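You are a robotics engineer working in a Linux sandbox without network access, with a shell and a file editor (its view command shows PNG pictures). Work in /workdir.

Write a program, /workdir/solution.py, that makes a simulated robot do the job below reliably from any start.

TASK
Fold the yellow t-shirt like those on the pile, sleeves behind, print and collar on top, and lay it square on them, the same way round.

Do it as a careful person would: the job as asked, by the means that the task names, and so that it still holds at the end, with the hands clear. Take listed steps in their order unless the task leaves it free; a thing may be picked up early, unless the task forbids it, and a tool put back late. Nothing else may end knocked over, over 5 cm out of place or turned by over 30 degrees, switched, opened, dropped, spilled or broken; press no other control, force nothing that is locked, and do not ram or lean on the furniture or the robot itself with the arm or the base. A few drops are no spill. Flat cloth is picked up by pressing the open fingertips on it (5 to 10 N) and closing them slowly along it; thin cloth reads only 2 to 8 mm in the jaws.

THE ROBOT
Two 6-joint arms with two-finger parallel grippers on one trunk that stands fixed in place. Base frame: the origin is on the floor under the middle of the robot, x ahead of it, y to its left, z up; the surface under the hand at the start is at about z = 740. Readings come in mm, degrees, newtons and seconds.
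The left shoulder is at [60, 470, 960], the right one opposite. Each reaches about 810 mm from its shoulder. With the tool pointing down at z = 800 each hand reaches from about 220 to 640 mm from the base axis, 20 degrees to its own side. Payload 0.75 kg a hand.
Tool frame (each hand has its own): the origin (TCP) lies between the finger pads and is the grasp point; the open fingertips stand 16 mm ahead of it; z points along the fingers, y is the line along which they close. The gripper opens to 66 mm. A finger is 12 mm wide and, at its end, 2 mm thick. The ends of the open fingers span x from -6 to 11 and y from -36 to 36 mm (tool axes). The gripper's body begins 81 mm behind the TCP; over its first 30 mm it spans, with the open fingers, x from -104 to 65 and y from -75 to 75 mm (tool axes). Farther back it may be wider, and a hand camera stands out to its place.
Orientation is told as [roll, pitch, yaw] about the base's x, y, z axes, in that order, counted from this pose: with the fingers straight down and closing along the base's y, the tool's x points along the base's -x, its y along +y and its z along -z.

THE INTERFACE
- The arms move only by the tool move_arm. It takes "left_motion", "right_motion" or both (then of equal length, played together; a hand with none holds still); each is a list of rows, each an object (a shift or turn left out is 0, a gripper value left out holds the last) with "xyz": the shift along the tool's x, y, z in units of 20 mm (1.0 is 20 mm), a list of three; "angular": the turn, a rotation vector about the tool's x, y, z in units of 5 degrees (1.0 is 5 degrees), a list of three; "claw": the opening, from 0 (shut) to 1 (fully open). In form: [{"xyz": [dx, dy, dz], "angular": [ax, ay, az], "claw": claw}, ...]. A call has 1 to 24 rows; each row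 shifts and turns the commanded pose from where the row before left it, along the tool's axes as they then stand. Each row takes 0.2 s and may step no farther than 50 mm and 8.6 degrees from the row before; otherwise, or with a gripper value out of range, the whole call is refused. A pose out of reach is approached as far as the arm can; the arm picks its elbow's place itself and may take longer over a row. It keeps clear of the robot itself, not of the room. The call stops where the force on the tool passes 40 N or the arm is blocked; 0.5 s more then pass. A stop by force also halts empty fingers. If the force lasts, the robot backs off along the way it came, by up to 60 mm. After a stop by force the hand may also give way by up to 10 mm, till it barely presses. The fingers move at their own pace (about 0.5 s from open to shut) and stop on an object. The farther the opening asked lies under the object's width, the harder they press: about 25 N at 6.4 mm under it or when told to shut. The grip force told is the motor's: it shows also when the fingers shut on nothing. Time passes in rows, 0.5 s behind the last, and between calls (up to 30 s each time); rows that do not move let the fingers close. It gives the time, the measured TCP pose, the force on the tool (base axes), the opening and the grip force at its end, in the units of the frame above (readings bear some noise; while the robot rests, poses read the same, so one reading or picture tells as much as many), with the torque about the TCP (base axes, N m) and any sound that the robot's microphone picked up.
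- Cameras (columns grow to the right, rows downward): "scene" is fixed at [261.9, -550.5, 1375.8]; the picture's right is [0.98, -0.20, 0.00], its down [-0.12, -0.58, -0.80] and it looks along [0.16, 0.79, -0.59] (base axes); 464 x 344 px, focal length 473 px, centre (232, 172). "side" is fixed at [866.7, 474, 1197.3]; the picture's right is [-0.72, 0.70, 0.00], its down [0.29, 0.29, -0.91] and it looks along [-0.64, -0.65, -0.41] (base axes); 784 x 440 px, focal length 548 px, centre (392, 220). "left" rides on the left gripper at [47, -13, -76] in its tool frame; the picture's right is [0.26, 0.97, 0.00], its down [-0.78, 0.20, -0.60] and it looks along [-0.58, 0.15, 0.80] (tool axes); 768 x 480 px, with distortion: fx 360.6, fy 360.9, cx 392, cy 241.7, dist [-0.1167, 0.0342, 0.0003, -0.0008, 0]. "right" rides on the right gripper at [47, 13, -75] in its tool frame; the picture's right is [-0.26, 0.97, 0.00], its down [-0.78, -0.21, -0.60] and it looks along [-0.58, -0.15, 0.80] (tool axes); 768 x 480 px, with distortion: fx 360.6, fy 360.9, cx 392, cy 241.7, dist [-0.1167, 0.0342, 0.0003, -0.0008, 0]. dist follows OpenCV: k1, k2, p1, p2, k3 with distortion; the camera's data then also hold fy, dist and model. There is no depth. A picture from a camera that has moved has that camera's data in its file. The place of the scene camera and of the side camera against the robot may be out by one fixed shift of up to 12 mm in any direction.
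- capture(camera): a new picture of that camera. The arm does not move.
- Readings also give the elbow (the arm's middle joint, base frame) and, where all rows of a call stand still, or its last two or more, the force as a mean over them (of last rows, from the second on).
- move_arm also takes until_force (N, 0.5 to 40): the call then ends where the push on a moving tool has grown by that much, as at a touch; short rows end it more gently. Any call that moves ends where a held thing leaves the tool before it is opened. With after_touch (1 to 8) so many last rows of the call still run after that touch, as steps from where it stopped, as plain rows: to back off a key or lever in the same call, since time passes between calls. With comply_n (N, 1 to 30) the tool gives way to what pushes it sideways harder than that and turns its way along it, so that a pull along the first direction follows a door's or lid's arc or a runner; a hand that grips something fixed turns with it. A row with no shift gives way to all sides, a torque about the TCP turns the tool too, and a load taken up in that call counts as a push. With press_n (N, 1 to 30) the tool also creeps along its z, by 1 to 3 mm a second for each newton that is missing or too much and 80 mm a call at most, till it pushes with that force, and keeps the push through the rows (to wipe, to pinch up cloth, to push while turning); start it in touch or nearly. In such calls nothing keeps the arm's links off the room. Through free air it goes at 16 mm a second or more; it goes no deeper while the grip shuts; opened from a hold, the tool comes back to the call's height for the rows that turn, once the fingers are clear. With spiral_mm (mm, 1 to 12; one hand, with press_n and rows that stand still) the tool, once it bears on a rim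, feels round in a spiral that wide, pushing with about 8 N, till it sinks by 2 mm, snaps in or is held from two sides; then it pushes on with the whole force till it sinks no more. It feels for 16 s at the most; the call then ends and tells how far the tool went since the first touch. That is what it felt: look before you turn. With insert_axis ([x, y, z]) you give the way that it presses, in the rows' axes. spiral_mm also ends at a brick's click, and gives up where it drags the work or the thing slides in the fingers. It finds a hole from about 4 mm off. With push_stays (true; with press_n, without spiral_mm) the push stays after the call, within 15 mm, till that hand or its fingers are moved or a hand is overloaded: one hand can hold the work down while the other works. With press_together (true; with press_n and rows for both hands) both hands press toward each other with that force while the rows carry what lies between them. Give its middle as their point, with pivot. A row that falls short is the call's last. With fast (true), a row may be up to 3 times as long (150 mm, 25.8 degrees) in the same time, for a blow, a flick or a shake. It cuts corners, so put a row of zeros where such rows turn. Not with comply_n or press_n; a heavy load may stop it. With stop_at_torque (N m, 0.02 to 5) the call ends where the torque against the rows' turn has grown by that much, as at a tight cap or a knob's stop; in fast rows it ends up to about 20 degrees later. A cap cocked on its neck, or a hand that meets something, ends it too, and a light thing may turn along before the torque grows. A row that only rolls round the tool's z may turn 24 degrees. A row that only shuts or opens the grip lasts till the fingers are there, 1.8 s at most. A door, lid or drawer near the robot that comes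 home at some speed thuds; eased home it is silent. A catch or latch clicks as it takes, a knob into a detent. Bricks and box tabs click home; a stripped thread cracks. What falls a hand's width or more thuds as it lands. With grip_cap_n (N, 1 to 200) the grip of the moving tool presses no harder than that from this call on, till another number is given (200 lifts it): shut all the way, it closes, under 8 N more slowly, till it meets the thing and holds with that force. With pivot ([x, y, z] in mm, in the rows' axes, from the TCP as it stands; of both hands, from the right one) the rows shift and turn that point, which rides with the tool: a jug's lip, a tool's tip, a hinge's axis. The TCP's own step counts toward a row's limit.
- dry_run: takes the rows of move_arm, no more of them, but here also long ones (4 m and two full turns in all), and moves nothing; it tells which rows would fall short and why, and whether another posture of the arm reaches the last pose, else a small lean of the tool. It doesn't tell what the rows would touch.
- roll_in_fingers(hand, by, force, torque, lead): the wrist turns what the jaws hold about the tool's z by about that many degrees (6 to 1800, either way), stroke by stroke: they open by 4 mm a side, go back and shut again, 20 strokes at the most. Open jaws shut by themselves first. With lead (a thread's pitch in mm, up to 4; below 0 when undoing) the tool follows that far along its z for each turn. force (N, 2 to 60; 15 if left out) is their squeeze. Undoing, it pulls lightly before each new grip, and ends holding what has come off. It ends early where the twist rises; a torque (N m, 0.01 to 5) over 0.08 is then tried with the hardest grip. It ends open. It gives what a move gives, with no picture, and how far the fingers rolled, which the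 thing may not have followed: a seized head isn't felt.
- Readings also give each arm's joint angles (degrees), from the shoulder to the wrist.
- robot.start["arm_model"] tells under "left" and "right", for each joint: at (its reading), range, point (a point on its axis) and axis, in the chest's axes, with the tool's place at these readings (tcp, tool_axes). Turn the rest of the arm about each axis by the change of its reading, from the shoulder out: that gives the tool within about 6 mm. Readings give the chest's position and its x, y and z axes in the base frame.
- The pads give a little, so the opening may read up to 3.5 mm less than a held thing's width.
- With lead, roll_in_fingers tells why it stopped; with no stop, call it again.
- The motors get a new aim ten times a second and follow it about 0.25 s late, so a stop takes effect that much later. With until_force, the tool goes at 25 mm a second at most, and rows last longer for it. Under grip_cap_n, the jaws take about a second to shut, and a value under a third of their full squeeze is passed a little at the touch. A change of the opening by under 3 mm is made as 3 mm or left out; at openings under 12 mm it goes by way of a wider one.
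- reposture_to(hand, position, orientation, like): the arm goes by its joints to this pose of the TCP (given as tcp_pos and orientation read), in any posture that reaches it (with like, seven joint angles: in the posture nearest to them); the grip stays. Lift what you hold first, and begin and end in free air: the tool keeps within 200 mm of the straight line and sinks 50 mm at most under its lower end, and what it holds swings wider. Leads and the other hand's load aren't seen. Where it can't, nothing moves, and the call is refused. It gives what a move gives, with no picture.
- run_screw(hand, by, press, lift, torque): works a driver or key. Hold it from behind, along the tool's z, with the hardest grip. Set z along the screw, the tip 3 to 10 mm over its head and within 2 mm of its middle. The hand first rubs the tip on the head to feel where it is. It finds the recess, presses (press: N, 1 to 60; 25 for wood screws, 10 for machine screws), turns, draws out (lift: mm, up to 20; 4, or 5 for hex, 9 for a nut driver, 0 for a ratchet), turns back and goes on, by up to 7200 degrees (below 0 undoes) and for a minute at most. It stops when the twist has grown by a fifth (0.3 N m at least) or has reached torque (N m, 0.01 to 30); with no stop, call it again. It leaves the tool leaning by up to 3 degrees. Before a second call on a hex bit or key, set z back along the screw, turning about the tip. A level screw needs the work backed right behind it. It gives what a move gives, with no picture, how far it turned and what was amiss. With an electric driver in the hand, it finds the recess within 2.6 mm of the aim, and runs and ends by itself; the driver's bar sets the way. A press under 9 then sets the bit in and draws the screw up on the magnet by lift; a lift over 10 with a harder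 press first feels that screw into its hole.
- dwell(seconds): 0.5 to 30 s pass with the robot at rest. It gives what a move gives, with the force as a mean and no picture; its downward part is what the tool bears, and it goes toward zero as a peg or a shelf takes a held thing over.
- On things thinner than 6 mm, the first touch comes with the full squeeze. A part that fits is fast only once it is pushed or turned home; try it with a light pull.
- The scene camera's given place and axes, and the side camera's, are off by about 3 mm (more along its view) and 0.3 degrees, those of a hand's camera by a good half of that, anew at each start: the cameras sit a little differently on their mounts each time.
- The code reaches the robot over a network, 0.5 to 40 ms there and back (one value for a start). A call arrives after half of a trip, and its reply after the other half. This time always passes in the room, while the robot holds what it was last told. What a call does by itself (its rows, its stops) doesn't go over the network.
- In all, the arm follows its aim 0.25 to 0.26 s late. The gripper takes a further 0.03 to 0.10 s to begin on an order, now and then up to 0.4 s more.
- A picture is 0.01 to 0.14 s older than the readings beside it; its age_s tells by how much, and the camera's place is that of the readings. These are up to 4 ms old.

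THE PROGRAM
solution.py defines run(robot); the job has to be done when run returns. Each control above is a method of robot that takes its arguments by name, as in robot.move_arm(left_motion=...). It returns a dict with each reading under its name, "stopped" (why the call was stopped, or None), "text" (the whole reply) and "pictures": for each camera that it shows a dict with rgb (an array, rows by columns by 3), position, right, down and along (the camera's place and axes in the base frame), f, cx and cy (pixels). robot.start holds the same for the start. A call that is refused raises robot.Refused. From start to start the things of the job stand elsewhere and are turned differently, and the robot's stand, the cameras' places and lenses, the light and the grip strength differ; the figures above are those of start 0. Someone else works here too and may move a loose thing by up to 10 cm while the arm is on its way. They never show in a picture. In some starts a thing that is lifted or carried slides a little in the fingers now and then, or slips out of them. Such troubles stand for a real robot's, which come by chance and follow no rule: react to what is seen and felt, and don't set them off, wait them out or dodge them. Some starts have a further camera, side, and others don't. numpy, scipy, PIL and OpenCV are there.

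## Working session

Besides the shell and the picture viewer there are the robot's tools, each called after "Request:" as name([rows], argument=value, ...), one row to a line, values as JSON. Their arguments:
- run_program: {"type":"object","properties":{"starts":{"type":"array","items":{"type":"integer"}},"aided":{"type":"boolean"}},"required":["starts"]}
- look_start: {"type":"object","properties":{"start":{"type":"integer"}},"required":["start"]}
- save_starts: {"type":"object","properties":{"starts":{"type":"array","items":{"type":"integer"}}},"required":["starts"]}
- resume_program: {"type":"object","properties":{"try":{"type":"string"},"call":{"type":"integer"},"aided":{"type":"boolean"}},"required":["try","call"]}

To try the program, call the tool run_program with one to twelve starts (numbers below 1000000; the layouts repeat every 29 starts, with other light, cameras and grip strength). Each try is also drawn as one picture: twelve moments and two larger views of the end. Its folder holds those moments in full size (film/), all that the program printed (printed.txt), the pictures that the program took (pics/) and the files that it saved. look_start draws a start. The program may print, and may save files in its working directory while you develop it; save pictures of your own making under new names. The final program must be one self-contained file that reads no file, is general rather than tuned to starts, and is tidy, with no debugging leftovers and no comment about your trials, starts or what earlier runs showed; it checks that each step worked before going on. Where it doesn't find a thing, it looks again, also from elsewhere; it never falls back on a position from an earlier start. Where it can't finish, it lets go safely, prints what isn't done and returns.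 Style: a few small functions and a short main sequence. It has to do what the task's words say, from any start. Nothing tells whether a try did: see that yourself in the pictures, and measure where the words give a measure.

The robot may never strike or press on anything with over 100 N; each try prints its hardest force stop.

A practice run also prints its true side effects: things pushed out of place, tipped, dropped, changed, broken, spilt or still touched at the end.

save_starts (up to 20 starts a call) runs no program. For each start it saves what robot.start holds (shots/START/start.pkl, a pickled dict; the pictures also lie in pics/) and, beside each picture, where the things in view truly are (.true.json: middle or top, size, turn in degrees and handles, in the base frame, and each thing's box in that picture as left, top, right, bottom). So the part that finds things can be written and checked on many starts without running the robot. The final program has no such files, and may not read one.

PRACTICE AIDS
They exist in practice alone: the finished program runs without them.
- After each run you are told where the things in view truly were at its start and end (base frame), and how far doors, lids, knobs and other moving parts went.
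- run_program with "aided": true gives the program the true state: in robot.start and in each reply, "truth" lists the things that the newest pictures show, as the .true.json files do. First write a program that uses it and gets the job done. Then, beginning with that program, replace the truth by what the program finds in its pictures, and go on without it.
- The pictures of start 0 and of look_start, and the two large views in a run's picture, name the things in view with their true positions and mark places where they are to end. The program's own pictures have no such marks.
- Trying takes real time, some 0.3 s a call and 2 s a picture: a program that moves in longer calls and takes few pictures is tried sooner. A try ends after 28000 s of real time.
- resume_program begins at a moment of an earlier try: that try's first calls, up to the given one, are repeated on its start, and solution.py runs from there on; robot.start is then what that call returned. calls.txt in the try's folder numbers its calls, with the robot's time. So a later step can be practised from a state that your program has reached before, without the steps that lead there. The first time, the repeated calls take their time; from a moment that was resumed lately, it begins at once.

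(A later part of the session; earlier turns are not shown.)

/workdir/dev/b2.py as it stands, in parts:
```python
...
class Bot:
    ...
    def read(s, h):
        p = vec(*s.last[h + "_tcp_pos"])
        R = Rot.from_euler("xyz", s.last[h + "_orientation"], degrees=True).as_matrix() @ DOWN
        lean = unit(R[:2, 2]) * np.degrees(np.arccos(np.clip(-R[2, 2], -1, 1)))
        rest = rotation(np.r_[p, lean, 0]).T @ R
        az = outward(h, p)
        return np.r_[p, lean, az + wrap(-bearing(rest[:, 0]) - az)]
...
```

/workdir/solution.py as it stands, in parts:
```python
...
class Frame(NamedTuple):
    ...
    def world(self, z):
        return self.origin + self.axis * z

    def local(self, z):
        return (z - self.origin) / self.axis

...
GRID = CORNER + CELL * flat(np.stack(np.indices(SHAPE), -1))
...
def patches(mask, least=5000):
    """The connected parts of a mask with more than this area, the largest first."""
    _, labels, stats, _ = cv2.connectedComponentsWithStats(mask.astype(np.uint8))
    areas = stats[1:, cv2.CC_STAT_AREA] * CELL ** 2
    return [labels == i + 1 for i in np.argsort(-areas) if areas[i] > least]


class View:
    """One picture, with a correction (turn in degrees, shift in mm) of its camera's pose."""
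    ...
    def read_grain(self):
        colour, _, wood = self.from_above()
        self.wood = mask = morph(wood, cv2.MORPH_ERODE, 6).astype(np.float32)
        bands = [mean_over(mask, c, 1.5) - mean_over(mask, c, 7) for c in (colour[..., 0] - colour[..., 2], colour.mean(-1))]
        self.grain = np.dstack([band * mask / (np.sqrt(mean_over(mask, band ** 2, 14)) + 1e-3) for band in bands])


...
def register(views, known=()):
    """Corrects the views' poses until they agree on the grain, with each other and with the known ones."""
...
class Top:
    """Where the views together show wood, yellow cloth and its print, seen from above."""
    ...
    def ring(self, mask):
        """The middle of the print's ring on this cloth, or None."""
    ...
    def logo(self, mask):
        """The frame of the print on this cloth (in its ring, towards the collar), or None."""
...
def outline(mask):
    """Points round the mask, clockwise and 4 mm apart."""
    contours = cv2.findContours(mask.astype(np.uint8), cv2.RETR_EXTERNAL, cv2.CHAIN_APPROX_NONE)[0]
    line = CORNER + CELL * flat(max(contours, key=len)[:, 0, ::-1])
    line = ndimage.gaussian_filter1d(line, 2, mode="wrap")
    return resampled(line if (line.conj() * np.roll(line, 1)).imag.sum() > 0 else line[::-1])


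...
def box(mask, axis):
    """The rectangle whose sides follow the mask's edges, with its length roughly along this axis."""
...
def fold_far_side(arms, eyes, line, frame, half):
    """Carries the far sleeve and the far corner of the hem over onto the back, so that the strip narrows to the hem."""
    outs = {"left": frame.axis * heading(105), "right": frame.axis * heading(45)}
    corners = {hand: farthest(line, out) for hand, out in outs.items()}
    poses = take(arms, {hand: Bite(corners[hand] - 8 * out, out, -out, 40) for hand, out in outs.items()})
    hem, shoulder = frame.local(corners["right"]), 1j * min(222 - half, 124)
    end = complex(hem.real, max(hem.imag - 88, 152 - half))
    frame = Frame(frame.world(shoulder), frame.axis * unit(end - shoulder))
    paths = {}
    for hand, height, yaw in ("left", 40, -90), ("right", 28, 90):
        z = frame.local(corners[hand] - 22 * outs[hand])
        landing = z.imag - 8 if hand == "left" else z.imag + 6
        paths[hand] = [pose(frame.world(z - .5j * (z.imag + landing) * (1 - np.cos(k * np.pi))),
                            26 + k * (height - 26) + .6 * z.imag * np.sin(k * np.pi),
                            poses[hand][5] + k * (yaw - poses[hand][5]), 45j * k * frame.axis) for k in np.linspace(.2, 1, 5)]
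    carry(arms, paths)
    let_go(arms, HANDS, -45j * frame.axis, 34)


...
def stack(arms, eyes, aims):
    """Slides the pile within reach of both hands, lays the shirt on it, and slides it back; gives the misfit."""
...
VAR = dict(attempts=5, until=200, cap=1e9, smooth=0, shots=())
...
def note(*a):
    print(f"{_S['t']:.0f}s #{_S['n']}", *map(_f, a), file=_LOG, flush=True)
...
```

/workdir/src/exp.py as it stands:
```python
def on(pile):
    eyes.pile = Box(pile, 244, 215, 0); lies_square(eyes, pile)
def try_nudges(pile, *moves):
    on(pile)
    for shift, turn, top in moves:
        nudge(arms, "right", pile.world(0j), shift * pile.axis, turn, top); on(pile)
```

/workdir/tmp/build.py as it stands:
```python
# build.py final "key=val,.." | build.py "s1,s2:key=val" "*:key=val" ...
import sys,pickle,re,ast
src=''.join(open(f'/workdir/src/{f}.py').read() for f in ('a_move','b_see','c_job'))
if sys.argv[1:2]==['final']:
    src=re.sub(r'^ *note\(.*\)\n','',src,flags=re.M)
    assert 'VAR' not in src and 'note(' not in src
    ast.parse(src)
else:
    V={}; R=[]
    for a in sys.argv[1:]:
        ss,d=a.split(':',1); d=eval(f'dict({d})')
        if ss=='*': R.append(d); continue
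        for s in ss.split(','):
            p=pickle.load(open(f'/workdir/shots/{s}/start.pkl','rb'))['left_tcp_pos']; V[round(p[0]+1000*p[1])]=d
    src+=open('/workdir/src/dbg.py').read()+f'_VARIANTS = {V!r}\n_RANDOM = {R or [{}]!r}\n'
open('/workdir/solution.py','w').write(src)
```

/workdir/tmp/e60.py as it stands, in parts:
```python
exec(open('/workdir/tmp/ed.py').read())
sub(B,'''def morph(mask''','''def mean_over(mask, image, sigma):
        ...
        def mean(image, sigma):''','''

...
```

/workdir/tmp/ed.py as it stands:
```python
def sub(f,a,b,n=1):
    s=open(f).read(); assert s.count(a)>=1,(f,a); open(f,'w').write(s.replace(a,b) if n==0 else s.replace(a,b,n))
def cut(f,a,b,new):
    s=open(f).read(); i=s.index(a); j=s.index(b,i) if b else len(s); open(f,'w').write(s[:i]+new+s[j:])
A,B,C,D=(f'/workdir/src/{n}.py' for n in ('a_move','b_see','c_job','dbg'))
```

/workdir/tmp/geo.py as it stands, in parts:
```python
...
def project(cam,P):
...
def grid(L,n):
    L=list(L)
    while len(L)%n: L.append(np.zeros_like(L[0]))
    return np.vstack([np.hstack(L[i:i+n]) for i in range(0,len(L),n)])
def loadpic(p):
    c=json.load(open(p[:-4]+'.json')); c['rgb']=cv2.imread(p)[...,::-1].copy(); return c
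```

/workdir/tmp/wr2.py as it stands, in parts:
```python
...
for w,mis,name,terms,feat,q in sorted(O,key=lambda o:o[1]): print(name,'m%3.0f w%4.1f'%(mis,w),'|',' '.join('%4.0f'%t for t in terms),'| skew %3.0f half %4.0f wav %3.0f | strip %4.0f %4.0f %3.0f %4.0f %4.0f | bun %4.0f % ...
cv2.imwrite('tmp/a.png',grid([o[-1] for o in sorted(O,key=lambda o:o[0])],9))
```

```bash
cd /workdir; python3 tmp/build.py final; python3 -m pyflakes solution.py 2>&1 | head; grep -n "#" solution.py | grep -v "^[0-9]*:# ---" ; awk 'length>150{print FILENAME": "FNR": "length}' solution.py; wc -l solution.py; sed -n '/^def landing/,$p' solution.py; for n in $(grep -o "^def [a-z_]*\|^    def [a-z_]*" solution.py | awk '{print $2}'); do c=$(grep -c "\b$n\b" solution.py); [ $c -lt 2 ] && echo unused $n; done
```

```text
python3.13: No module named pyflakes
450:# The flat shirt's outline from the collar over one shoulder: real parts count towards the hem, imaginary ones sideways.
918:    # The thicker a bite is, the more cloth unfolds behind the fingers when they open.
solution.py: 700: 151
1021 solution.py
def landing(eyes, pile):
    """The shirt's frame in that of the pile, how far it is from lying square, and its creases, judged from both sides."""
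    eyes.look(scene=False, left=pile.origin, right=pile.origin)
    tops = [Top([view], PILE_HEIGHT + 15, eyes.left_edge) for view in eyes.views]
    cloth = np.any([top.cloth for top in tops], 0) & np.all([top.cloth | ~top.seen for top in tops], 0)
    masks = patches(cloth & (abs(GRID - pile.origin) < 300))
    rings = [pile.local(ring) for top in tops for mask in masks[:1] for ring in [top.ring(mask)] if ring]
    check(rings and not eyes.loose_cloth(eyes.top(PILE_HEIGHT), 12000), "the shirt does not lie on the pile with its print up")
    z, found, ring = pile.local(outline(masks[0])), box(masks[0], pile.axis), np.mean(rings)
    middle, axis = pile.inner(found.frame)
    edges = abs(z.real).max() - LENGTH / 2, abs(z.imag).max() - WIDTH / 2, .85 * (np.ptp(z.imag) - WIDTH), 1.8 * found.bulge
    centring = np.abs([ring.real - 2, ring.imag + 5, ring.imag - middle.imag + 6])
    face = pile.local(GRID) - complex(ring.real - 30, middle.imag)
    creases = np.mean([top.creases((abs(face.real) < 65) & (abs(face.imag) < 72)) for top in tops])
    return Frame(complex(ring.real - 2, middle.imag), axis), max(*edges, .85 * centring.max(), 3 * abs(bearing(axis))), creases


def corrected(aim, miss):
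    """The aim for the next landing, after one that missed the pile's frame by this much."""
    origin = aim.origin - .6 * miss.origin
    turn = np.clip(bearing(aim.axis) - .75 * bearing(miss.axis), -8, 8)
    return Frame(origin * min(1, 18 / (abs(origin) + 1e-9)), heading(turn))


def take_off(arms, eyes, pile):
    """Moves the shirt from the pile, or from beside it, to the free part of the table."""
    for spot in -75 + 45j, -40 + 20j, -60 - 30j:
        if not any(map(arms.holds, HANDS)):
            eyes.look(**SURVEY)
            beside = eyes.loose_cloth(eyes.top(), 8000)
            on_top = Bite(pile.world(spot), pile.axis, pile.axis, 52, top=PILE_HEIGHT)
            with suppress(Setback):
                take(arms, {"left": loose_end(beside[0], LEFT) if beside else on_top})
        put_down(arms)
        eyes.look(**SURVEY)
        if eyes.loose_cloth(eyes.top(), 20000):
            return


def stack(arms, eyes, aims):
    """Slides the pile within reach of both hands, lays the shirt on it, and slides it back; gives the misfit."""
    frame = turn_shirt(arms, eyes, working_place(eyes.locate_pile()))
    home = eyes.locate_pile().outer(eyes.way_home)
    try:
        place = fetch_pile(arms, eyes)
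        eyes.look(left=frame.origin + 40j)
        aim = place.outer(aims[-1])
        lay_on_pile(arms, folded(eyes, frame.axis), aim)
        smooth(arms, aim)
        miss, misfit, creases = landing(eyes, place)
        tolerance = np.interp(len(aims), (1, 5, 7), (18, 25, 45))
        aims.append(corrected(aims[-1], miss))
        check(misfit < tolerance, f"the shirt lies {misfit:.0f} mm out of square on the pile")
        check(2.4 * creases < tolerance, "the shirt lies creased on the pile")
        return misfit
    except Setback:
        take_off(arms, eyes, eyes.pile.frame)
        eyes.locate_pile()
        raise
    finally:
        return_pile(arms, eyes, home)


def run(robot):
    arms, eyes, turns, aims = Arms(robot), None, count(), [Frame(4 - 5j, heading(1))]
    for _ in range(14):
        try:
            eyes = eyes or Eyes(robot, arms)
            eyes.locate_pile()
            front_up = lay_out(arms, eyes, turns)
            fold_far_side(arms, eyes, *fold_near_side(arms, eyes, front_up))
            fold_hem(arms, eyes)
            misfit = stack(arms, eyes, aims)
            print("The shirt lies folded on the pile," if misfit < 25 else "Not done: the shirt lies on the pile, but only",
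                  f"square to within {misfit:.0f} mm.")
            if abs(eyes.way_home.origin) > 50:
                print("Not done: the pile is not back in its place.")
            return
        except (Setback, IndexError, ValueError) as setback:
            print("Setback:", setback)
            put_down(arms)
    print("Not done: the shirt is not folded on the pile.")
```

Request:
run_program(starts=[152,153,154,155,156,157,158,159,160,161,162,163])

```text
start 152: the program ran to its end; ended at 200 s after 121 calls; force stops 0; side effects: none; picture: runs/060_start152/film.png
truly, at the start (base frame, mm): yellow t-shirt middle [391.0, 174.0, 777.0], its own corners (two of the hem, then the upper outer ends) [[371.0, 217.0, 741.0], [402.0, 177.0, 742.0], [353.0, 75.0, 741.0], [362.0, 142.0, 741.0]], the middle of its top edge [379.0, 143.0, 801.0], 16% lying open; folded yellow t-shirt middle [430.0, -416.0, 771.0], turned -102.0 degrees; folded yellow t-shirt middle [440.0, -419.0, 750.0], turned -105.0 degrees
truly, at the end (base frame, mm): yellow t-shirt middle [419.0, -413.0, 794.0], its own corners (two of the hem, then the upper outer ends) [[549.0, -382.0, 793.0], [492.0, -519.0, 785.0], [483.0, -396.0, 801.0], [447.0, -467.0, 786.0]], the middle of its top edge [533.0, -452.0, 786.0], 28% lying open
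The shirt lies folded on the pile, square to within 10 mm.

start 153: the program ran to its end; ended at 201 s after 121 calls; force stops 0; side effects: none; picture: runs/060_start153/film.png
truly, at the start (base frame, mm): yellow t-shirt middle [380.0, 260.0, 777.0], its own corners (two of the hem, then the upper outer ends) [[355.0, 300.0, 741.0], [390.0, 264.0, 742.0], [354.0, 157.0, 741.0], [355.0, 225.0, 741.0]], the middle of its top edge [372.0, 227.0, 801.0], 16% lying open; folded yellow t-shirt middle [411.0, -285.0, 771.0], turned -88.0 degrees; folded yellow t-shirt middle [420.0, -280.0, 750.0], turned -90.0 degrees
truly, at the end (base frame, mm): yellow t-shirt middle [403.0, -286.0, 791.0], its own corners (two of the hem, then the upper outer ends) [[510.0, -181.0, 748.0], [505.0, -358.0, 790.0], [449.0, -252.0, 792.0], [443.0, -314.0, 787.0]], the middle of its top edge [526.0, -301.0, 777.0], 31% lying open
The shirt lies folded on the pile, square to within 12 mm.

start 154: the program ran to its end; ended at 590 s after 348 calls; force stops 0; side effects: none; picture: runs/060_start154/film.png
truly, at the start (base frame, mm): yellow t-shirt middle [440.0, 194.0, 777.0], its own corners (two of the hem, then the upper outer ends) [[429.0, 239.0, 741.0], [452.0, 194.0, 742.0], [385.0, 104.0, 741.0], [406.0, 168.0, 741.0]], the middle of its top edge [423.0, 165.0, 801.0], 16% lying open
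truly, at the end (base frame, mm): yellow t-shirt middle [491.0, -397.0, 791.0], its own corners (two of the hem, then the upper outer ends) [[621.0, -309.0, 756.0], [594.0, -512.0, 793.0], [534.0, -383.0, 793.0], [518.0, -410.0, 787.0]], the middle of its top edge [601.0, -426.0, 789.0], 31% lying open
Setback: the shirt lies 22 mm out of square on the pile
The shirt lies folded on the pile, square to within 19 mm.

start 155: the program ran to its end; ended at 196 s after 117 calls; force stops 0; side effects: none; picture: runs/060_start155/film.png
truly, at the start (base frame, mm): yellow t-shirt middle [444.0, 265.0, 777.0], its own corners (two of the hem, then the upper outer ends) [[427.0, 309.0, 741.0], [455.0, 268.0, 742.0], [401.0, 169.0, 741.0], [414.0, 236.0, 741.0]], the middle of its top edge [431.0, 235.0, 801.0], 16% lying open; folded yellow t-shirt middle [405.0, -290.0, 771.0], turned -98.0 degrees; folded yellow t-shirt middle [415.0, -295.0, 750.0], turned -101.0 degrees
truly, at the end (base frame, mm): yellow t-shirt middle [393.0, -284.0, 792.0], its own corners (two of the hem, then the upper outer ends) [[540.0, -257.0, 781.0], [464.0, -425.0, 760.0], [427.0, -253.0, 795.0], [423.0, -330.0, 786.0]], the middle of its top edge [503.0, -305.0, 789.0], 30% lying open
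The shirt lies folded on the pile, square to within 18 mm.

start 156: the program ran to its end; ended at 200 s after 117 calls; force stops 0; side effects: none; picture: runs/060_start156/film.png
truly, at the start (base frame, mm): yellow t-shirt middle [463.0, 129.0, 777.0], its own corners (two of the hem, then the upper outer ends) [[454.0, 175.0, 741.0], [474.0, 129.0, 742.0], [403.0, 41.0, 741.0], [428.0, 105.0, 741.0]], the middle of its top edge [444.0, 101.0, 801.0], 16% lying open; folded yellow t-shirt middle [473.0, -420.0, 771.0], turned -104.0 degrees; folded yellow t-shirt middle [483.0, -421.0, 750.0], turned -107.0 degrees
truly, at the end (base frame, mm): yellow t-shirt middle [450.0, -406.0, 794.0], its own corners (two of the hem, then the upper outer ends) [[594.0, -373.0, 796.0], [527.0, -482.0, 788.0], [526.0, -393.0, 796.0], [455.0, -453.0, 793.0]], the middle of its top edge [567.0, -433.0, 783.0], 27% lying open
The shirt lies folded on the pile, square to within 13 mm.

start 157: the program ran to its end; ended at 2427 s after 1458 calls; force stops 0; side effects: none; picture: runs/060_start157/film.png
truly, at the start (base frame, mm): yellow t-shirt middle [345.0, 160.0, 777.0], its own corners (two of the hem, then the upper outer ends) [[314.0, 195.0, 741.0], [354.0, 166.0, 742.0], [336.0, 54.0, 741.0], [326.0, 121.0, 741.0]], the middle of its top edge [342.0, 127.0, 801.0], 16% lying open; folded yellow t-shirt middle [402.0, -358.0, 771.0], turned -99.0 degrees; folded yellow t-shirt middle [411.0, -363.0, 750.0], turned -102.0 degrees
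truly, at the end (base frame, mm): yellow t-shirt middle [392.0, -332.0, 796.0], its own corners (two of the hem, then the upper outer ends) [[537.0, -284.0, 777.0], [492.0, -445.0, 796.0], [426.0, -315.0, 802.0], [425.0, -353.0, 789.0]], the middle of its top edge [491.0, -374.0, 799.0], 28% lying open
Setback: the shirt lies 20 mm out of square on the pile
Setback: the collar did not come to lie open
Setback: the collar does not show
Setback: the shirt lies 21 mm out of square on the pile
Setback: the shirt lies 25 mm out of square on the pile
Setback: the hem does not lie open
Setback: the collar does not show
Setback: the collar does not show
The shirt lies folded on the pile, square to within 16 mm.

start 158: the program ran to its end; ended at 200 s after 117 calls; force stops 0; side effects: none; picture: runs/060_start158/film.png
truly, at the start (base frame, mm): yellow t-shirt middle [409.0, 282.0, 777.0], its own corners (two of the hem, then the upper outer ends) [[374.0, 313.0, 741.0], [418.0, 289.0, 742.0], [413.0, 176.0, 741.0], [395.0, 241.0, 741.0]], the middle of its top edge [410.0, 248.0, 801.0], 16% lying open; folded yellow t-shirt middle [409.0, -280.0, 771.0], turned -109.0 degrees; folded yellow t-shirt middle [419.0, -279.0, 750.0], turned -112.0 degrees
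truly, at the end (base frame, mm): yellow t-shirt middle [396.0, -278.0, 792.0], its own corners (two of the hem, then the upper outer ends) [[538.0, -260.0, 791.0], [453.0, -416.0, 778.0], [443.0, -254.0, 794.0], [410.0, -355.0, 789.0]], the middle of its top edge [508.0, -326.0, 785.0], 30% lying open
The shirt lies folded on the pile, square to within 12 mm.

start 159: the program ran to its end; ended at 563 s after 330 calls; force stops 0; side effects: none; picture: runs/060_start159/film.png
truly, at the start (base frame, mm): yellow t-shirt middle [389.0, 265.0, 777.0], its own corners (two of the hem, then the upper outer ends) [[379.0, 311.0, 741.0], [400.0, 265.0, 742.0], [330.0, 177.0, 741.0], [354.0, 240.0, 741.0]], the middle of its top edge [370.0, 237.0, 801.0], 16% lying open; folded yellow t-shirt middle [397.0, -355.0, 771.0], turned -95.0 degrees; folded yellow t-shirt middle [406.0, -357.0, 750.0], turned -97.0 degrees
truly, at the end (base frame, mm): yellow t-shirt middle [391.0, -355.0, 793.0], its own corners (two of the hem, then the upper outer ends) [[502.0, -267.0, 790.0], [501.0, -438.0, 788.0], [437.0, -335.0, 791.0], [432.0, -411.0, 795.0]], the middle of its top edge [509.0, -388.0, 782.0], 30% lying open
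Setback: the shirt lies 21 mm out of square on the pile
The shirt lies folded on the pile, square to within 18 mm.

start 160: the program ran to its end; ended at 1056 s after 635 calls; force stops 0; side effects: none; picture: runs/060_start160/film.png
truly, at the start (base frame, mm): yellow t-shirt middle [422.0, 261.0, 777.0], its own corners (two of the hem, then the upper outer ends) [[409.0, 306.0, 741.0], [434.0, 262.0, 742.0], [370.0, 169.0, 741.0], [389.0, 234.0, 741.0]], the middle of its top edge [406.0, 232.0, 801.0], 16% lying open; folded yellow t-shirt middle [519.0, -358.0, 771.0], turned -88.0 degrees; folded yellow t-shirt middle [528.0, -353.0, 750.0], turned -91.0 degrees
truly, at the end (base frame, mm): yellow t-shirt middle [495.0, -340.0, 792.0], its own corners (two of the hem, then the upper outer ends) [[627.0, -267.0, 793.0], [611.0, -411.0, 803.0], [513.0, -279.0, 799.0], [540.0, -380.0, 786.0]], the middle of its top edge [601.0, -307.0, 799.0], 29% lying open
Setback: the shirt lies 25 mm out of square on the pile
Setback: the shirt lies 23 mm out of square on the pile
Setback: the right hand does not reach the cloth
The shirt lies folded on the pile, square to within 21 mm.

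start 161: the program ran to its end; ended at 1353 s after 771 calls; force stops 0; side effects: none; picture: runs/060_start161/film.png
truly, at the start (base frame, mm): yellow t-shirt middle [349.0, 348.0, 777.0], its own corners (two of the hem, then the upper outer ends) [[328.0, 390.0, 741.0], [360.0, 351.0, 742.0], [312.0, 248.0, 741.0], [320.0, 316.0, 741.0]], the middle of its top edge [337.0, 316.0, 801.0], 16% lying open; folded yellow t-shirt middle [408.0, -287.0, 771.0], turned -73.0 degrees; folded yellow t-shirt middle [417.0, -274.0, 750.0], turned -75.0 degrees
truly, at the end (base frame, mm): yellow t-shirt middle [412.0, -269.0, 792.0], its own corners (two of the hem, then the upper outer ends) [[537.0, -205.0, 769.0], [537.0, -343.0, 783.0], [462.0, -224.0, 796.0], [444.0, -296.0, 788.0]], the middle of its top edge [526.0, -267.0, 781.0], 28% lying open
Setback: the shirt lies 21 mm out of square on the pile
Setback: the shirt lies 26 mm out of square on the pile
Setback: the shirt lies 24 mm out of square on the pile
The shirt lies folded on the pile, square to within 22 mm.

start 162: the program ran to its end; ended at 2514 s after 1504 calls; force stops 0; side effects: none; picture: runs/060_start162/film.png
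truly, at the start (base frame, mm): yellow t-shirt middle [371.0, 198.0, 777.0], its own corners (two of the hem, then the upper outer ends) [[342.0, 236.0, 741.0], [381.0, 204.0, 742.0], [356.0, 94.0, 741.0], [350.0, 161.0, 741.0]], the middle of its top edge [366.0, 166.0, 801.0], 16% lying open
truly, at the end (base frame, mm): yellow t-shirt middle [431.0, -487.0, 793.0], its own corners (two of the hem, then the upper outer ends) [[538.0, -392.0, 776.0], [535.0, -550.0, 787.0], [482.0, -471.0, 805.0], [486.0, -477.0, 794.0]], the middle of its top edge [544.0, -533.0, 775.0], 30% lying open
Setback: the shirt lies 19 mm out of square on the pile
Setback: the shirt lies 33 mm out of square on the pile
Setback: the hem does not lie open
Setback: the shirt lies 24 mm out of square on the pile
Setback: the hem does not lie open
Setback: the collar does not show
Setback: the hem does not lie open
Setback: the shirt lies 25 mm out of square on the pile
Setback: the shirt lies 31 mm out of square on the pile
The shirt lies folded on the pile, square to within 22 mm.

start 163: the program ran to its end; ended at 210 s after 129 calls; force stops 0; side effects: none; picture: runs/060_start163/film.png
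truly, at the start (base frame, mm): yellow t-shirt middle [478.0, 199.0, 777.0], its own corners (two of the hem, then the upper outer ends) [[461.0, 243.0, 741.0], [489.0, 202.0, 742.0], [435.0, 103.0, 741.0], [448.0, 169.0, 741.0]], the middle of its top edge [465.0, 169.0, 801.0], 16% lying open; folded yellow t-shirt middle [463.0, -450.0, 771.0], turned -117.0 degrees; folded yellow t-shirt middle [473.0, -446.0, 750.0], turned -120.0 degrees
truly, at the end (base frame, mm): yellow t-shirt middle [436.0, -441.0, 792.0], its own corners (two of the hem, then the upper outer ends) [[592.0, -394.0, 796.0], [507.0, -557.0, 794.0], [495.0, -443.0, 794.0], [448.0, -480.0, 786.0]], the middle of its top edge [536.0, -506.0, 788.0], 30% lying open
The shirt lies folded on the pile, square to within 12 mm.
```

```bash
cd /workdir; cp solution.py tmp/final_060.py; cat > tmp/end.py <<'EOF'
import sys,glob,cv2,numpy as np
sys.path.insert(0,'/workdir/tmp'); from geo import grid
print(sorted(glob.glob('runs/060_start153/film/*'))[-5:]); print(cv2.imread('runs/060_start153/film.png').shape)
EOF
python3 tmp/end.py; ls runs/060_start153/pics | tail -12
```

```text
['runs/060_start153/film/07_118s.png', 'runs/060_start153/film/08_140s.png', 'runs/060_start153/film/09_157s.png', 'runs/060_start153/film/10_178s.png', 'runs/060_start153/film/11_201s.png']
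(1000, 1280, 3)
110_right.json
110_right.png
112_left.json
112_left.png
113_scene.json
113_scene.png
135_left.json
135_left.png
136_right.json
136_right.png
142_right.json
142_right.png
```

View /workdir/runs/060_start153/film.png

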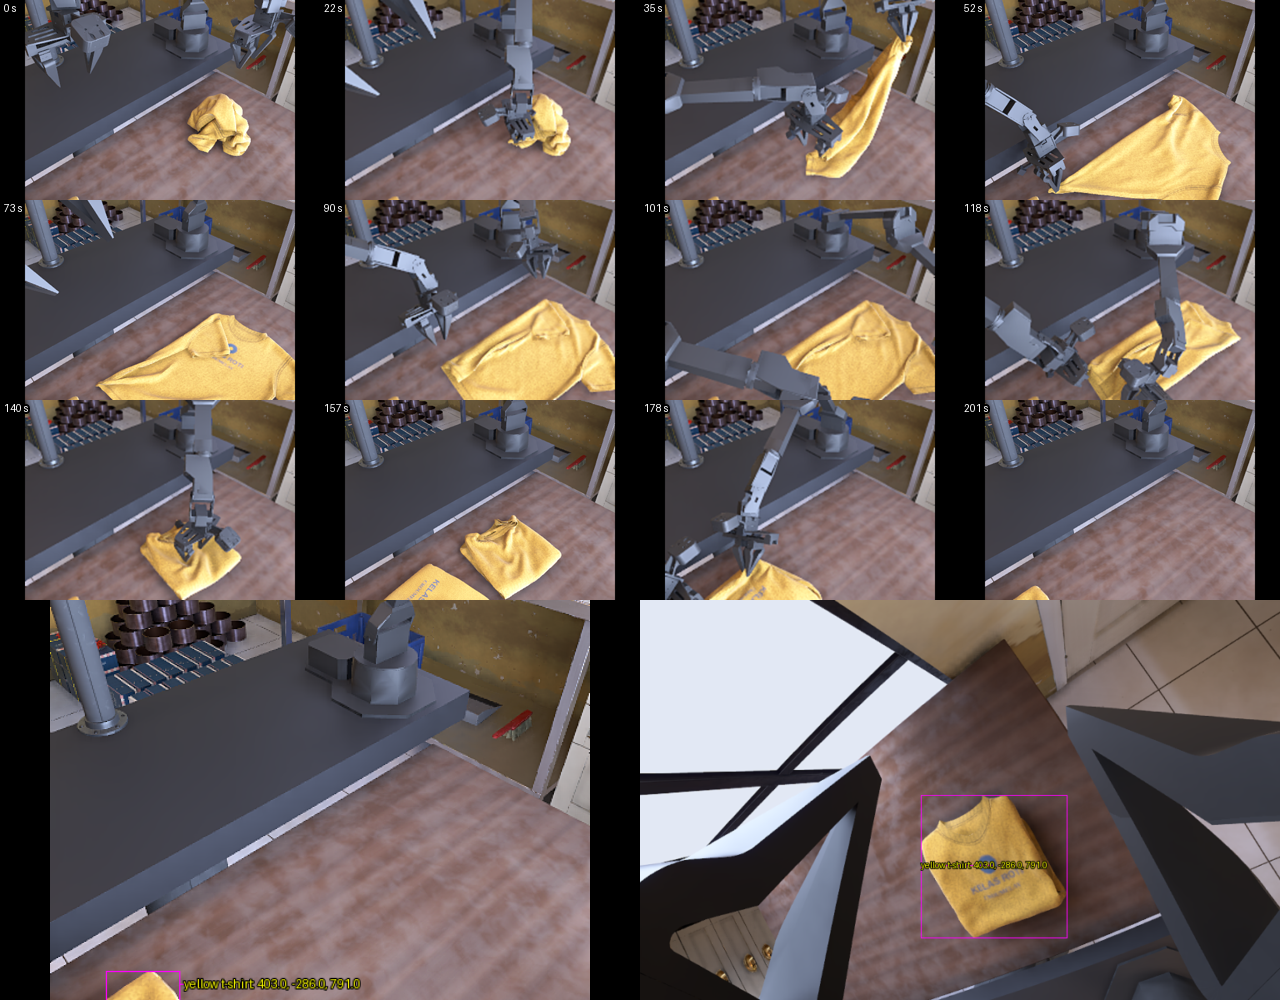

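```bash
cd /workdir; cat > tmp/end.py <<'EOF'
import sys,glob,cv2,numpy as np
sys.path.insert(0,'/workdir/tmp'); from geo import *
T={152:(419,-413),153:(403,-286),154:(491,-397),155:(393,-284),156:(450,-406),157:(392,-332),158:(396,-278),159:(391,-355),160:(495,-340),161:(412,-269),162:(431,-487),163:(436,-441)}
ns={}; exec(open('solution.py').read(),ns); L=[]
for s,(x,y) in T.items():
    F=sorted(glob.glob(f'runs/060_start{s}/pics/*_right.png'),key=lambda f:int(f.split('/')[-1].split('_')[0])); p=loadpic(F[-1])
    t=ns['Top']([ns['View']('right',p)],48); G=ns['GRID']
    m=min(ns['patches'](t.cloth,20000),key=lambda q:abs(G[q].mean()-complex(x,y))); lg=t.logo(m); b=ns['box'](m,lg.axis if lg else 1)
    z=b.frame.local(ns['outline'](m)); r=b.frame.local(lg.origin) if lg else 0
    print(s,'box %.0f x %.0f  extreme %.0f x %.0f  bulge %.0f  ring %.0f %.0f axis %.0f'%(b.length,b.width,np.ptp(z.real),np.ptp(z.imag),b.bulge,r.real,r.imag,ns['bearing'](b.frame.axis)))
    sc=1.15; R=160; i,j=np.indices((int(2*R*sc),)*2); w=b.frame.world((R-i/sc)+1j*(R-j/sc))
    uv=np.nan_to_num(project(p,np.stack([w.real,w.imag,np.full(w.shape,790.)],-1)),nan=-9).astype('f4')
    im=cv2.remap(p['rgb'],uv[...,0],uv[...,1],cv2.INTER_CUBIC)[...,::-1].copy(); im=np.clip(im*(215/np.percentile(im[...,2],90)),0,255).astype('u1')
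    cv2.rectangle(im,(int((R-107)*sc),int((R-122)*sc)),(int((R+107)*sc),int((R+122)*sc)),(255,255,255),1); cv2.putText(im,str(s),(3,14),0,.5,(0,255,0)); L.append(im)
cv2.imwrite('tmp/a.png',grid(L,4))
EOF
timeout 120 python3 tmp/end.py; cmp solution.py runs/060_start163/solution.py && echo same; grep -c "open(\|VAR\|note(" solution.py
```

```text
152 box 250 x 222  extreme 256 x 225  bulge 4  ring -6 -5 axis -20
153 box 247 x 237  extreme 257 x 240  bulge 7  ring 10 -7 axis -2
154 box 245 x 251  extreme 250 x 261  bulge 7  ring -8 -16 axis -13
155 box 249 x 243  extreme 256 x 248  bulge 6  ring -12 8 axis -19
156 box 243 x 211  extreme 248 x 218  bulge 6  ring 3 2 axis -20
157 box 247 x 230  extreme 251 x 240  bulge 6  ring -18 -17 axis -18
158 box 251 x 237  extreme 256 x 240  bulge 3  ring -4 9 axis -26
159 box 252 x 246  extreme 258 x 257  bulge 9  ring 5 -16 axis -14
160 box 241 x 238  extreme 253 x 241  bulge 11  ring -13 35 axis 2
161 box 250 x 220  extreme 256 x 225  bulge 5  ring 2 1 axis -2
162 box 251 x 251  extreme 260 x 262  bulge 9  ring 12 -27 axis -5
163 box 250 x 217  extreme 256 x 223  bulge 5  ring -2 -12 axis -25
same
0
```

View /workdir/tmp/a.png

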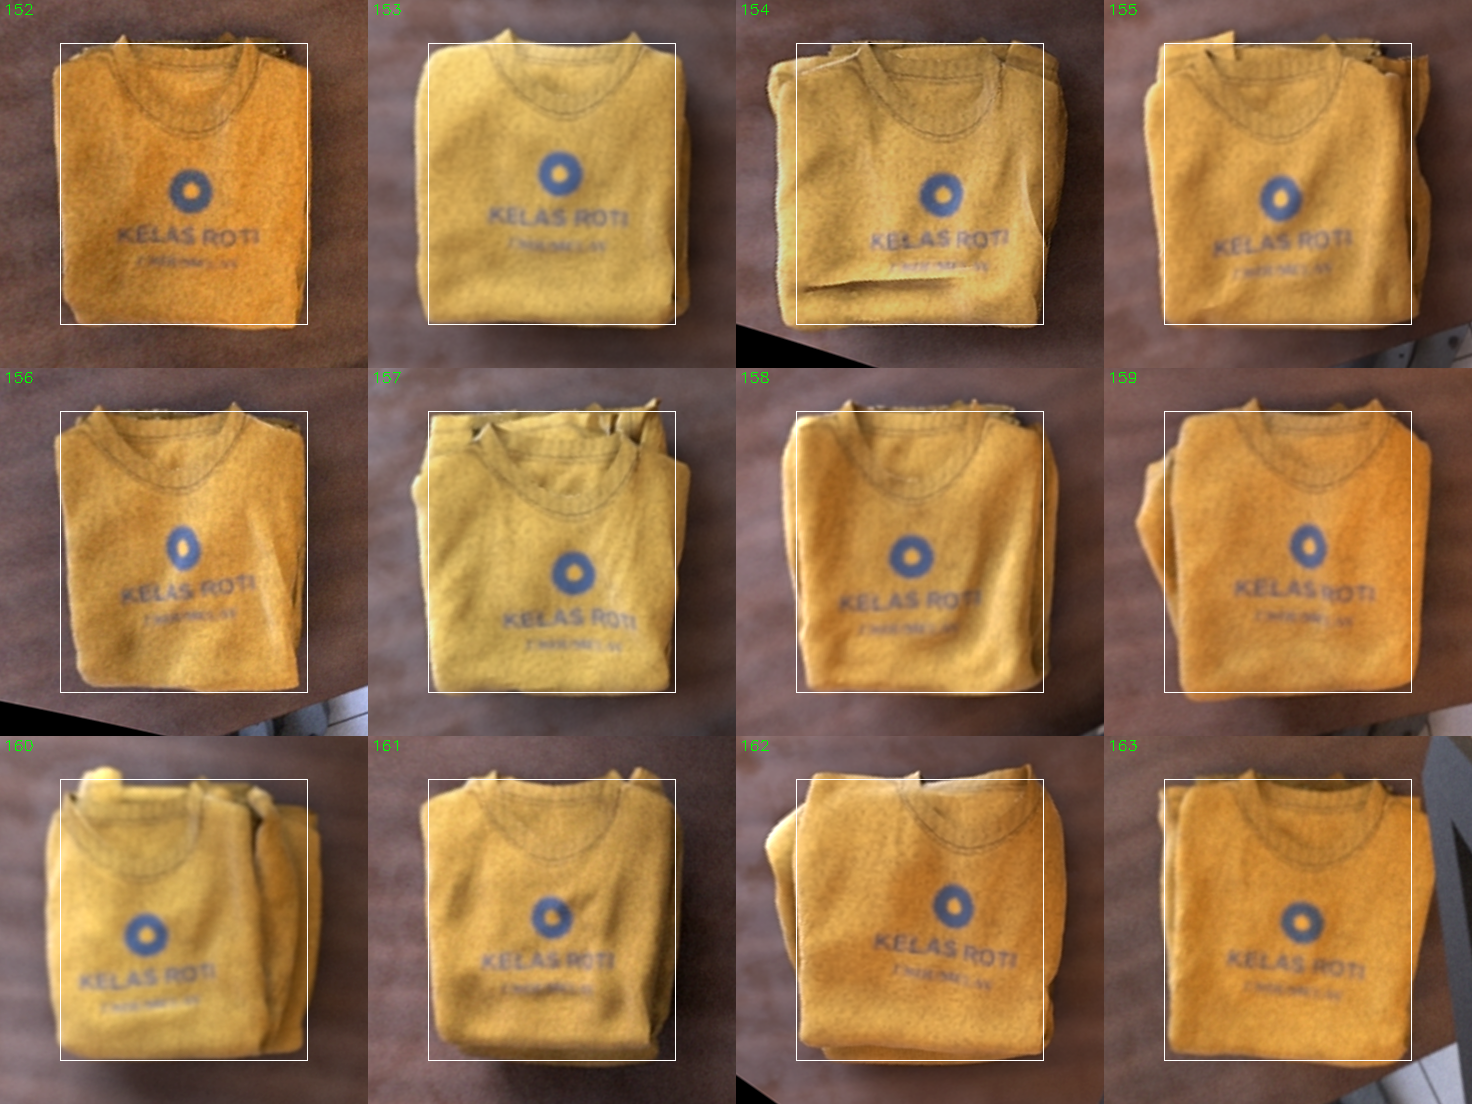

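```bash
cd /workdir; cat > tmp/end2.py <<'EOF'
import sys,glob,cv2,numpy as np
sys.path.insert(0,'/workdir/tmp'); from geo import *
T={152:(419,-413),153:(403,-286),154:(491,-397),155:(393,-284),156:(450,-406),157:(392,-332),158:(396,-278),159:(391,-355),160:(495,-340),161:(412,-269),162:(431,-487),163:(436,-441)}
ns={}; exec(open('solution.py').read(),ns); globals().update({k:v for k,v in ns.items() if not k.startswith('__')})
for s in map(int,sys.argv[1:]):
    c=complex(*T[s]); F=sorted(glob.glob(f'runs/060_start{s}/pics/*.png'),key=lambda f:int(f.split('/')[-1].split('_')[0]))
    nm=lambda f:f.split('_')[-1][:-4]; V=lambda f:View(nm(f),loadpic(f))
    fixed=[f for f in F if '/000_' in f and nm(f) in('scene','side')]; rest=[f for f in F if '/000_' not in f]
    known=[V(f) for f in fixed+rest[:3]]; register(known)
    for v in known: v.read_grain()
    def meas(vs,h,near):
        register(vs,known); tops=[Top([v],h) for v in vs]
        cl=np.any([t.cloth for t in tops],0)&np.all([t.cloth|~t.seen for t in tops],0)
        m=min(patches(cl,20000),key=lambda q:abs(GRID[q].mean()-near)); lg=tops[-1].logo(m); b=box(m,lg.axis if lg else 1); z=b.frame.local(outline(m))
        r=np.mean([b.frame.local(q) for t in tops for q in [t.ring(m)] if q])
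        return '%.0fx%.0f ext %.0fx%.0f bulge %.0f ring %.0f'%(b.length,b.width,np.ptp(z.real),np.ptp(z.imag),b.bulge,r.imag)
    k=max(i for i,f in enumerate(rest) if nm(f)=='left')
    print(s,'| bare',meas([V(rest[3])],41,c),'| landed, 2 views',meas([V(rest[k]),V(rest[k+1])],53,420-200j),'| end, 1 view',meas([V(rest[-1])],53,c),flush=True)
EOF
(timeout 200 python3 tmp/end2.py 152 153 154 155 156 157 > tmp/o1.txt 2>&1 & timeout 200 python3 tmp/end2.py 158 159 160 161 162 163 > tmp/o2.txt 2>&1; wait); cat tmp/o1.txt tmp/o2.txt
```

```text
152 | bare 233x206 ext 235x208 bulge 1 ring 8 | landed, 2 views 238x219 ext 244x224 bulge 4 ring -8 | end, 1 view 245x218 ext 251x221 bulge 3 ring -5
153 | bare 230x206 ext 233x208 bulge 2 ring 8 | landed, 2 views 240x227 ext 244x231 bulge 3 ring -9 | end, 1 view 243x231 ext 253x233 bulge 8 ring -6
154 | bare 228x203 ext 230x205 bulge 2 ring 7 | landed, 2 views 234x235 ext 239x238 bulge 3 ring -19 | end, 1 view 235x236 ext 240x246 bulge 8 ring -14
155 | bare 231x205 ext 233x207 bulge 2 ring 8 | landed, 2 views 239x226 ext 250x232 bulge 10 ring -3 | end, 1 view 242x245 ext 250x249 bulge 7 ring 7
156 | bare 234x207 ext 236x210 bulge 1 ring 7 | landed, 2 views 238x211 ext 245x216 bulge 5 ring -2 | end, 1 view 247x215 ext 251x222 bulge 6 ring 1
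157 | bare 231x206 ext 233x207 bulge 1 ring 8 | landed, 2 views 237x225 ext 245x233 bulge 6 ring -22 | end, 1 view 241x226 ext 245x235 bulge 6 ring -17
158 | bare 234x207 ext 236x209 bulge 1 ring 8 | landed, 2 views 245x224 ext 251x229 bulge 5 ring 2 | end, 1 view 248x235 ext 253x239 bulge 3 ring 9
159 | bare 232x208 ext 234x209 bulge 1 ring 8 | landed, 2 views 245x220 ext 251x228 bulge 6 ring -23 | end, 1 view 247x239 ext 253x249 bulge 8 ring -15
160 | bare 228x204 ext 229x208 bulge 2 ring 8 | landed, 2 views 243x220 ext 254x224 bulge 10 ring 18 | end, 1 view 240x240 ext 255x243 bulge 13 ring 34
161 | bare 227x204 ext 229x205 bulge 1 ring 7 | landed, 2 views 249x221 ext 256x227 bulge 5 ring -4 | end, 1 view 250x224 ext 256x230 bulge 5 ring 0
162 | bare 230x205 ext 232x207 bulge 1 ring 8 | landed, 2 views 241x226 ext 247x238 bulge 11 ring -32 | end, 1 view 244x239 ext 254x249 bulge 9 ring -24
163 | bare 234x206 ext 237x208 bulge 1 ring 7 | landed, 2 views 238x227 ext 244x231 bulge 5 ring -7 | end, 1 view 250x217 ext 256x224 bulge 5 ring -12
```

```bash
cd /workdir; python3 - <<'EOF'
exec(open('/workdir/tmp/ed.py').read())
sub(C,"1j * min(222 - half, 124)","1j * min(212 - half, 114)")
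EOF
python3 tmp/build.py final; cp solution.py tmp/final_061.py; diff tmp/final_060.py tmp/final_061.py; python3 tmp/build.py "*:until=700,cap=232"
```

```text
778c778
<     hem, shoulder = frame.local(corners["right"]), 1j * min(222 - half, 124)
---
>     hem, shoulder = frame.local(corners["right"]), 1j * min(212 - half, 114)
```

Request:
run_program(starts=[182,184,188])

```text
start 182: the program ran to its end; ended at 206 s after 117 calls; force stops 0; side effects: none; picture: runs/061_start182/film.png
truly, at the start (base frame, mm): yellow t-shirt middle [380.0, 260.0, 777.0], its own corners (two of the hem, then the upper outer ends) [[355.0, 300.0, 741.0], [390.0, 264.0, 742.0], [354.0, 157.0, 741.0], [355.0, 225.0, 741.0]], the middle of its top edge [372.0, 227.0, 801.0], 16% lying open; folded yellow t-shirt middle [411.0, -285.0, 771.0], turned -88.0 degrees; folded yellow t-shirt middle [420.0, -280.0, 750.0], turned -90.0 degrees
truly, at the end (base frame, mm): yellow t-shirt middle [396.0, -278.0, 793.0], its own corners (two of the hem, then the upper outer ends) [[533.0, -204.0, 787.0], [506.0, -353.0, 791.0], [426.0, -229.0, 796.0], [426.0, -333.0, 793.0]], the middle of its top edge [510.0, -283.0, 795.0], 29% lying open
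The shirt lies folded on the pile, square to within 14 mm.

start 184: the program ran to its end; ended at 202 s after 117 calls; force stops 0; side effects: none; picture: runs/061_start184/film.png
truly, at the start (base frame, mm): yellow t-shirt middle [444.0, 265.0, 777.0], its own corners (two of the hem, then the upper outer ends) [[427.0, 309.0, 741.0], [455.0, 268.0, 742.0], [401.0, 169.0, 741.0], [414.0, 236.0, 741.0]], the middle of its top edge [431.0, 235.0, 801.0], 16% lying open; folded yellow t-shirt middle [405.0, -290.0, 771.0], turned -98.0 degrees; folded yellow t-shirt middle [415.0, -295.0, 750.0], turned -101.0 degrees
truly, at the end (base frame, mm): yellow t-shirt middle [390.0, -279.0, 794.0], its own corners (two of the hem, then the upper outer ends) [[536.0, -245.0, 790.0], [496.0, -368.0, 791.0], [433.0, -253.0, 801.0], [421.0, -326.0, 790.0]], the middle of its top edge [488.0, -312.0, 794.0], 28% lying open
The shirt lies folded on the pile, square to within 16 mm.

start 188: the program ran to its end; ended at 233 s after 141 calls; force stops 0; side effects: none; picture: runs/061_start188/film.png
truly, at the start (base frame, mm): yellow t-shirt middle [389.0, 265.0, 777.0], its own corners (two of the hem, then the upper outer ends) [[379.0, 311.0, 741.0], [400.0, 265.0, 742.0], [330.0, 177.0, 741.0], [354.0, 240.0, 741.0]], the middle of its top edge [370.0, 237.0, 801.0], 16% lying open; folded yellow t-shirt middle [397.0, -355.0, 771.0], turned -95.0 degrees; folded yellow t-shirt middle [406.0, -357.0, 750.0], turned -97.0 degrees
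truly, at the end (base frame, mm): yellow t-shirt middle [401.0, 214.0, 766.0], its own corners (two of the hem, then the upper outer ends) [[362.0, 228.0, 747.0], [382.0, 37.0, 744.0], [394.0, 74.0, 749.0], [407.0, 187.0, 775.0]], the middle of its top edge [389.0, 204.0, 742.0], 24% lying open
Setback: the shirt lies 22 mm out of square on the pile
```

```bash
cd /workdir; cp tmp/final_061.py solution.py; grep -h " flat \| strip \|on pile\|misfit [0-9]\|SETBACK\|!!\|laden\|CRASH" runs/061_start*/log.txt | cut -c1-150; timeout 30 python3 tmp/fin2.py 061 3 1.3
```

```text
77s #43 flat True (435+346j) -84.8 -91.5 101.6 7.2 (456+208j)
101s #55 flat False (417+416j) -95.8 -91.2 113.2 4.4 (500+151j)
116s #66 strip (404+161j) 85.9 (475.3 191.0 9.9) 174.5 204.3
194s #112 on pile (-15+5j) (-1-3j) -131.0 125.5 -104.3 112.6 -2.1 (243.0 216.6 7.9)
194s #112 misfit 14.3 3.1 (4-5j) 1.0
206s #117 laden True (403-284j) -1.6 (251.3 238.6 4.4)
75s #43 flat True (422+346j) -85.5 -90.9 97.8 10.2 (458+188j)
96s #55 flat False (412+412j) -95.5 -92.3 98.2 15.5 (490+149j)
112s #66 strip (397+162j) 80.6 (465.2 183.1 24.4) 171.1 206.0
189s #112 on pile (-17-6j) (-1-6j) -121.9 130.3 -106.7 109.5 -2.0 (241.8 212.3 5.6)
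189s #112 misfit 16.3 5.6 (4-5j) 1.0
202s #117 laden True (400-277j) -14.4 (248.9 219.0 4.7)
70s #43 flat True (425+342j) -85.3 -90.5 99.2 5.8 (464+193j)
92s #55 flat False (413+406j) -95.7 -91.3 107.6 4.7 (497+141j)
108s #66 strip (398+156j) 84.4 (473.9 188.5 11.2) 168.7 202.4
184s #112 on pile (5-0j) (-1-5j) -123.0 124.1 -100.3 129.8 3.0 (241.9 224.1 4.8)
184s #112 misfit 22.3 5.5 (4-5j) 1.0
226s #136 laden True (399-361j) -6.7 (229.2 205.5 1.3)
226s #136 SETBACK stack the shirt lies 22 mm out of square on the pile
```

View /workdir/tmp/a.png

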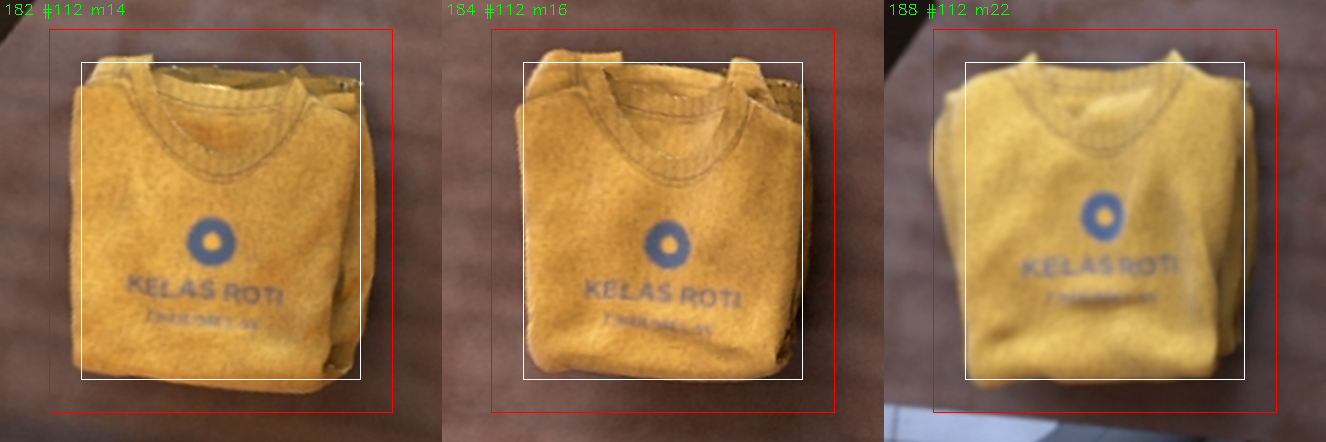

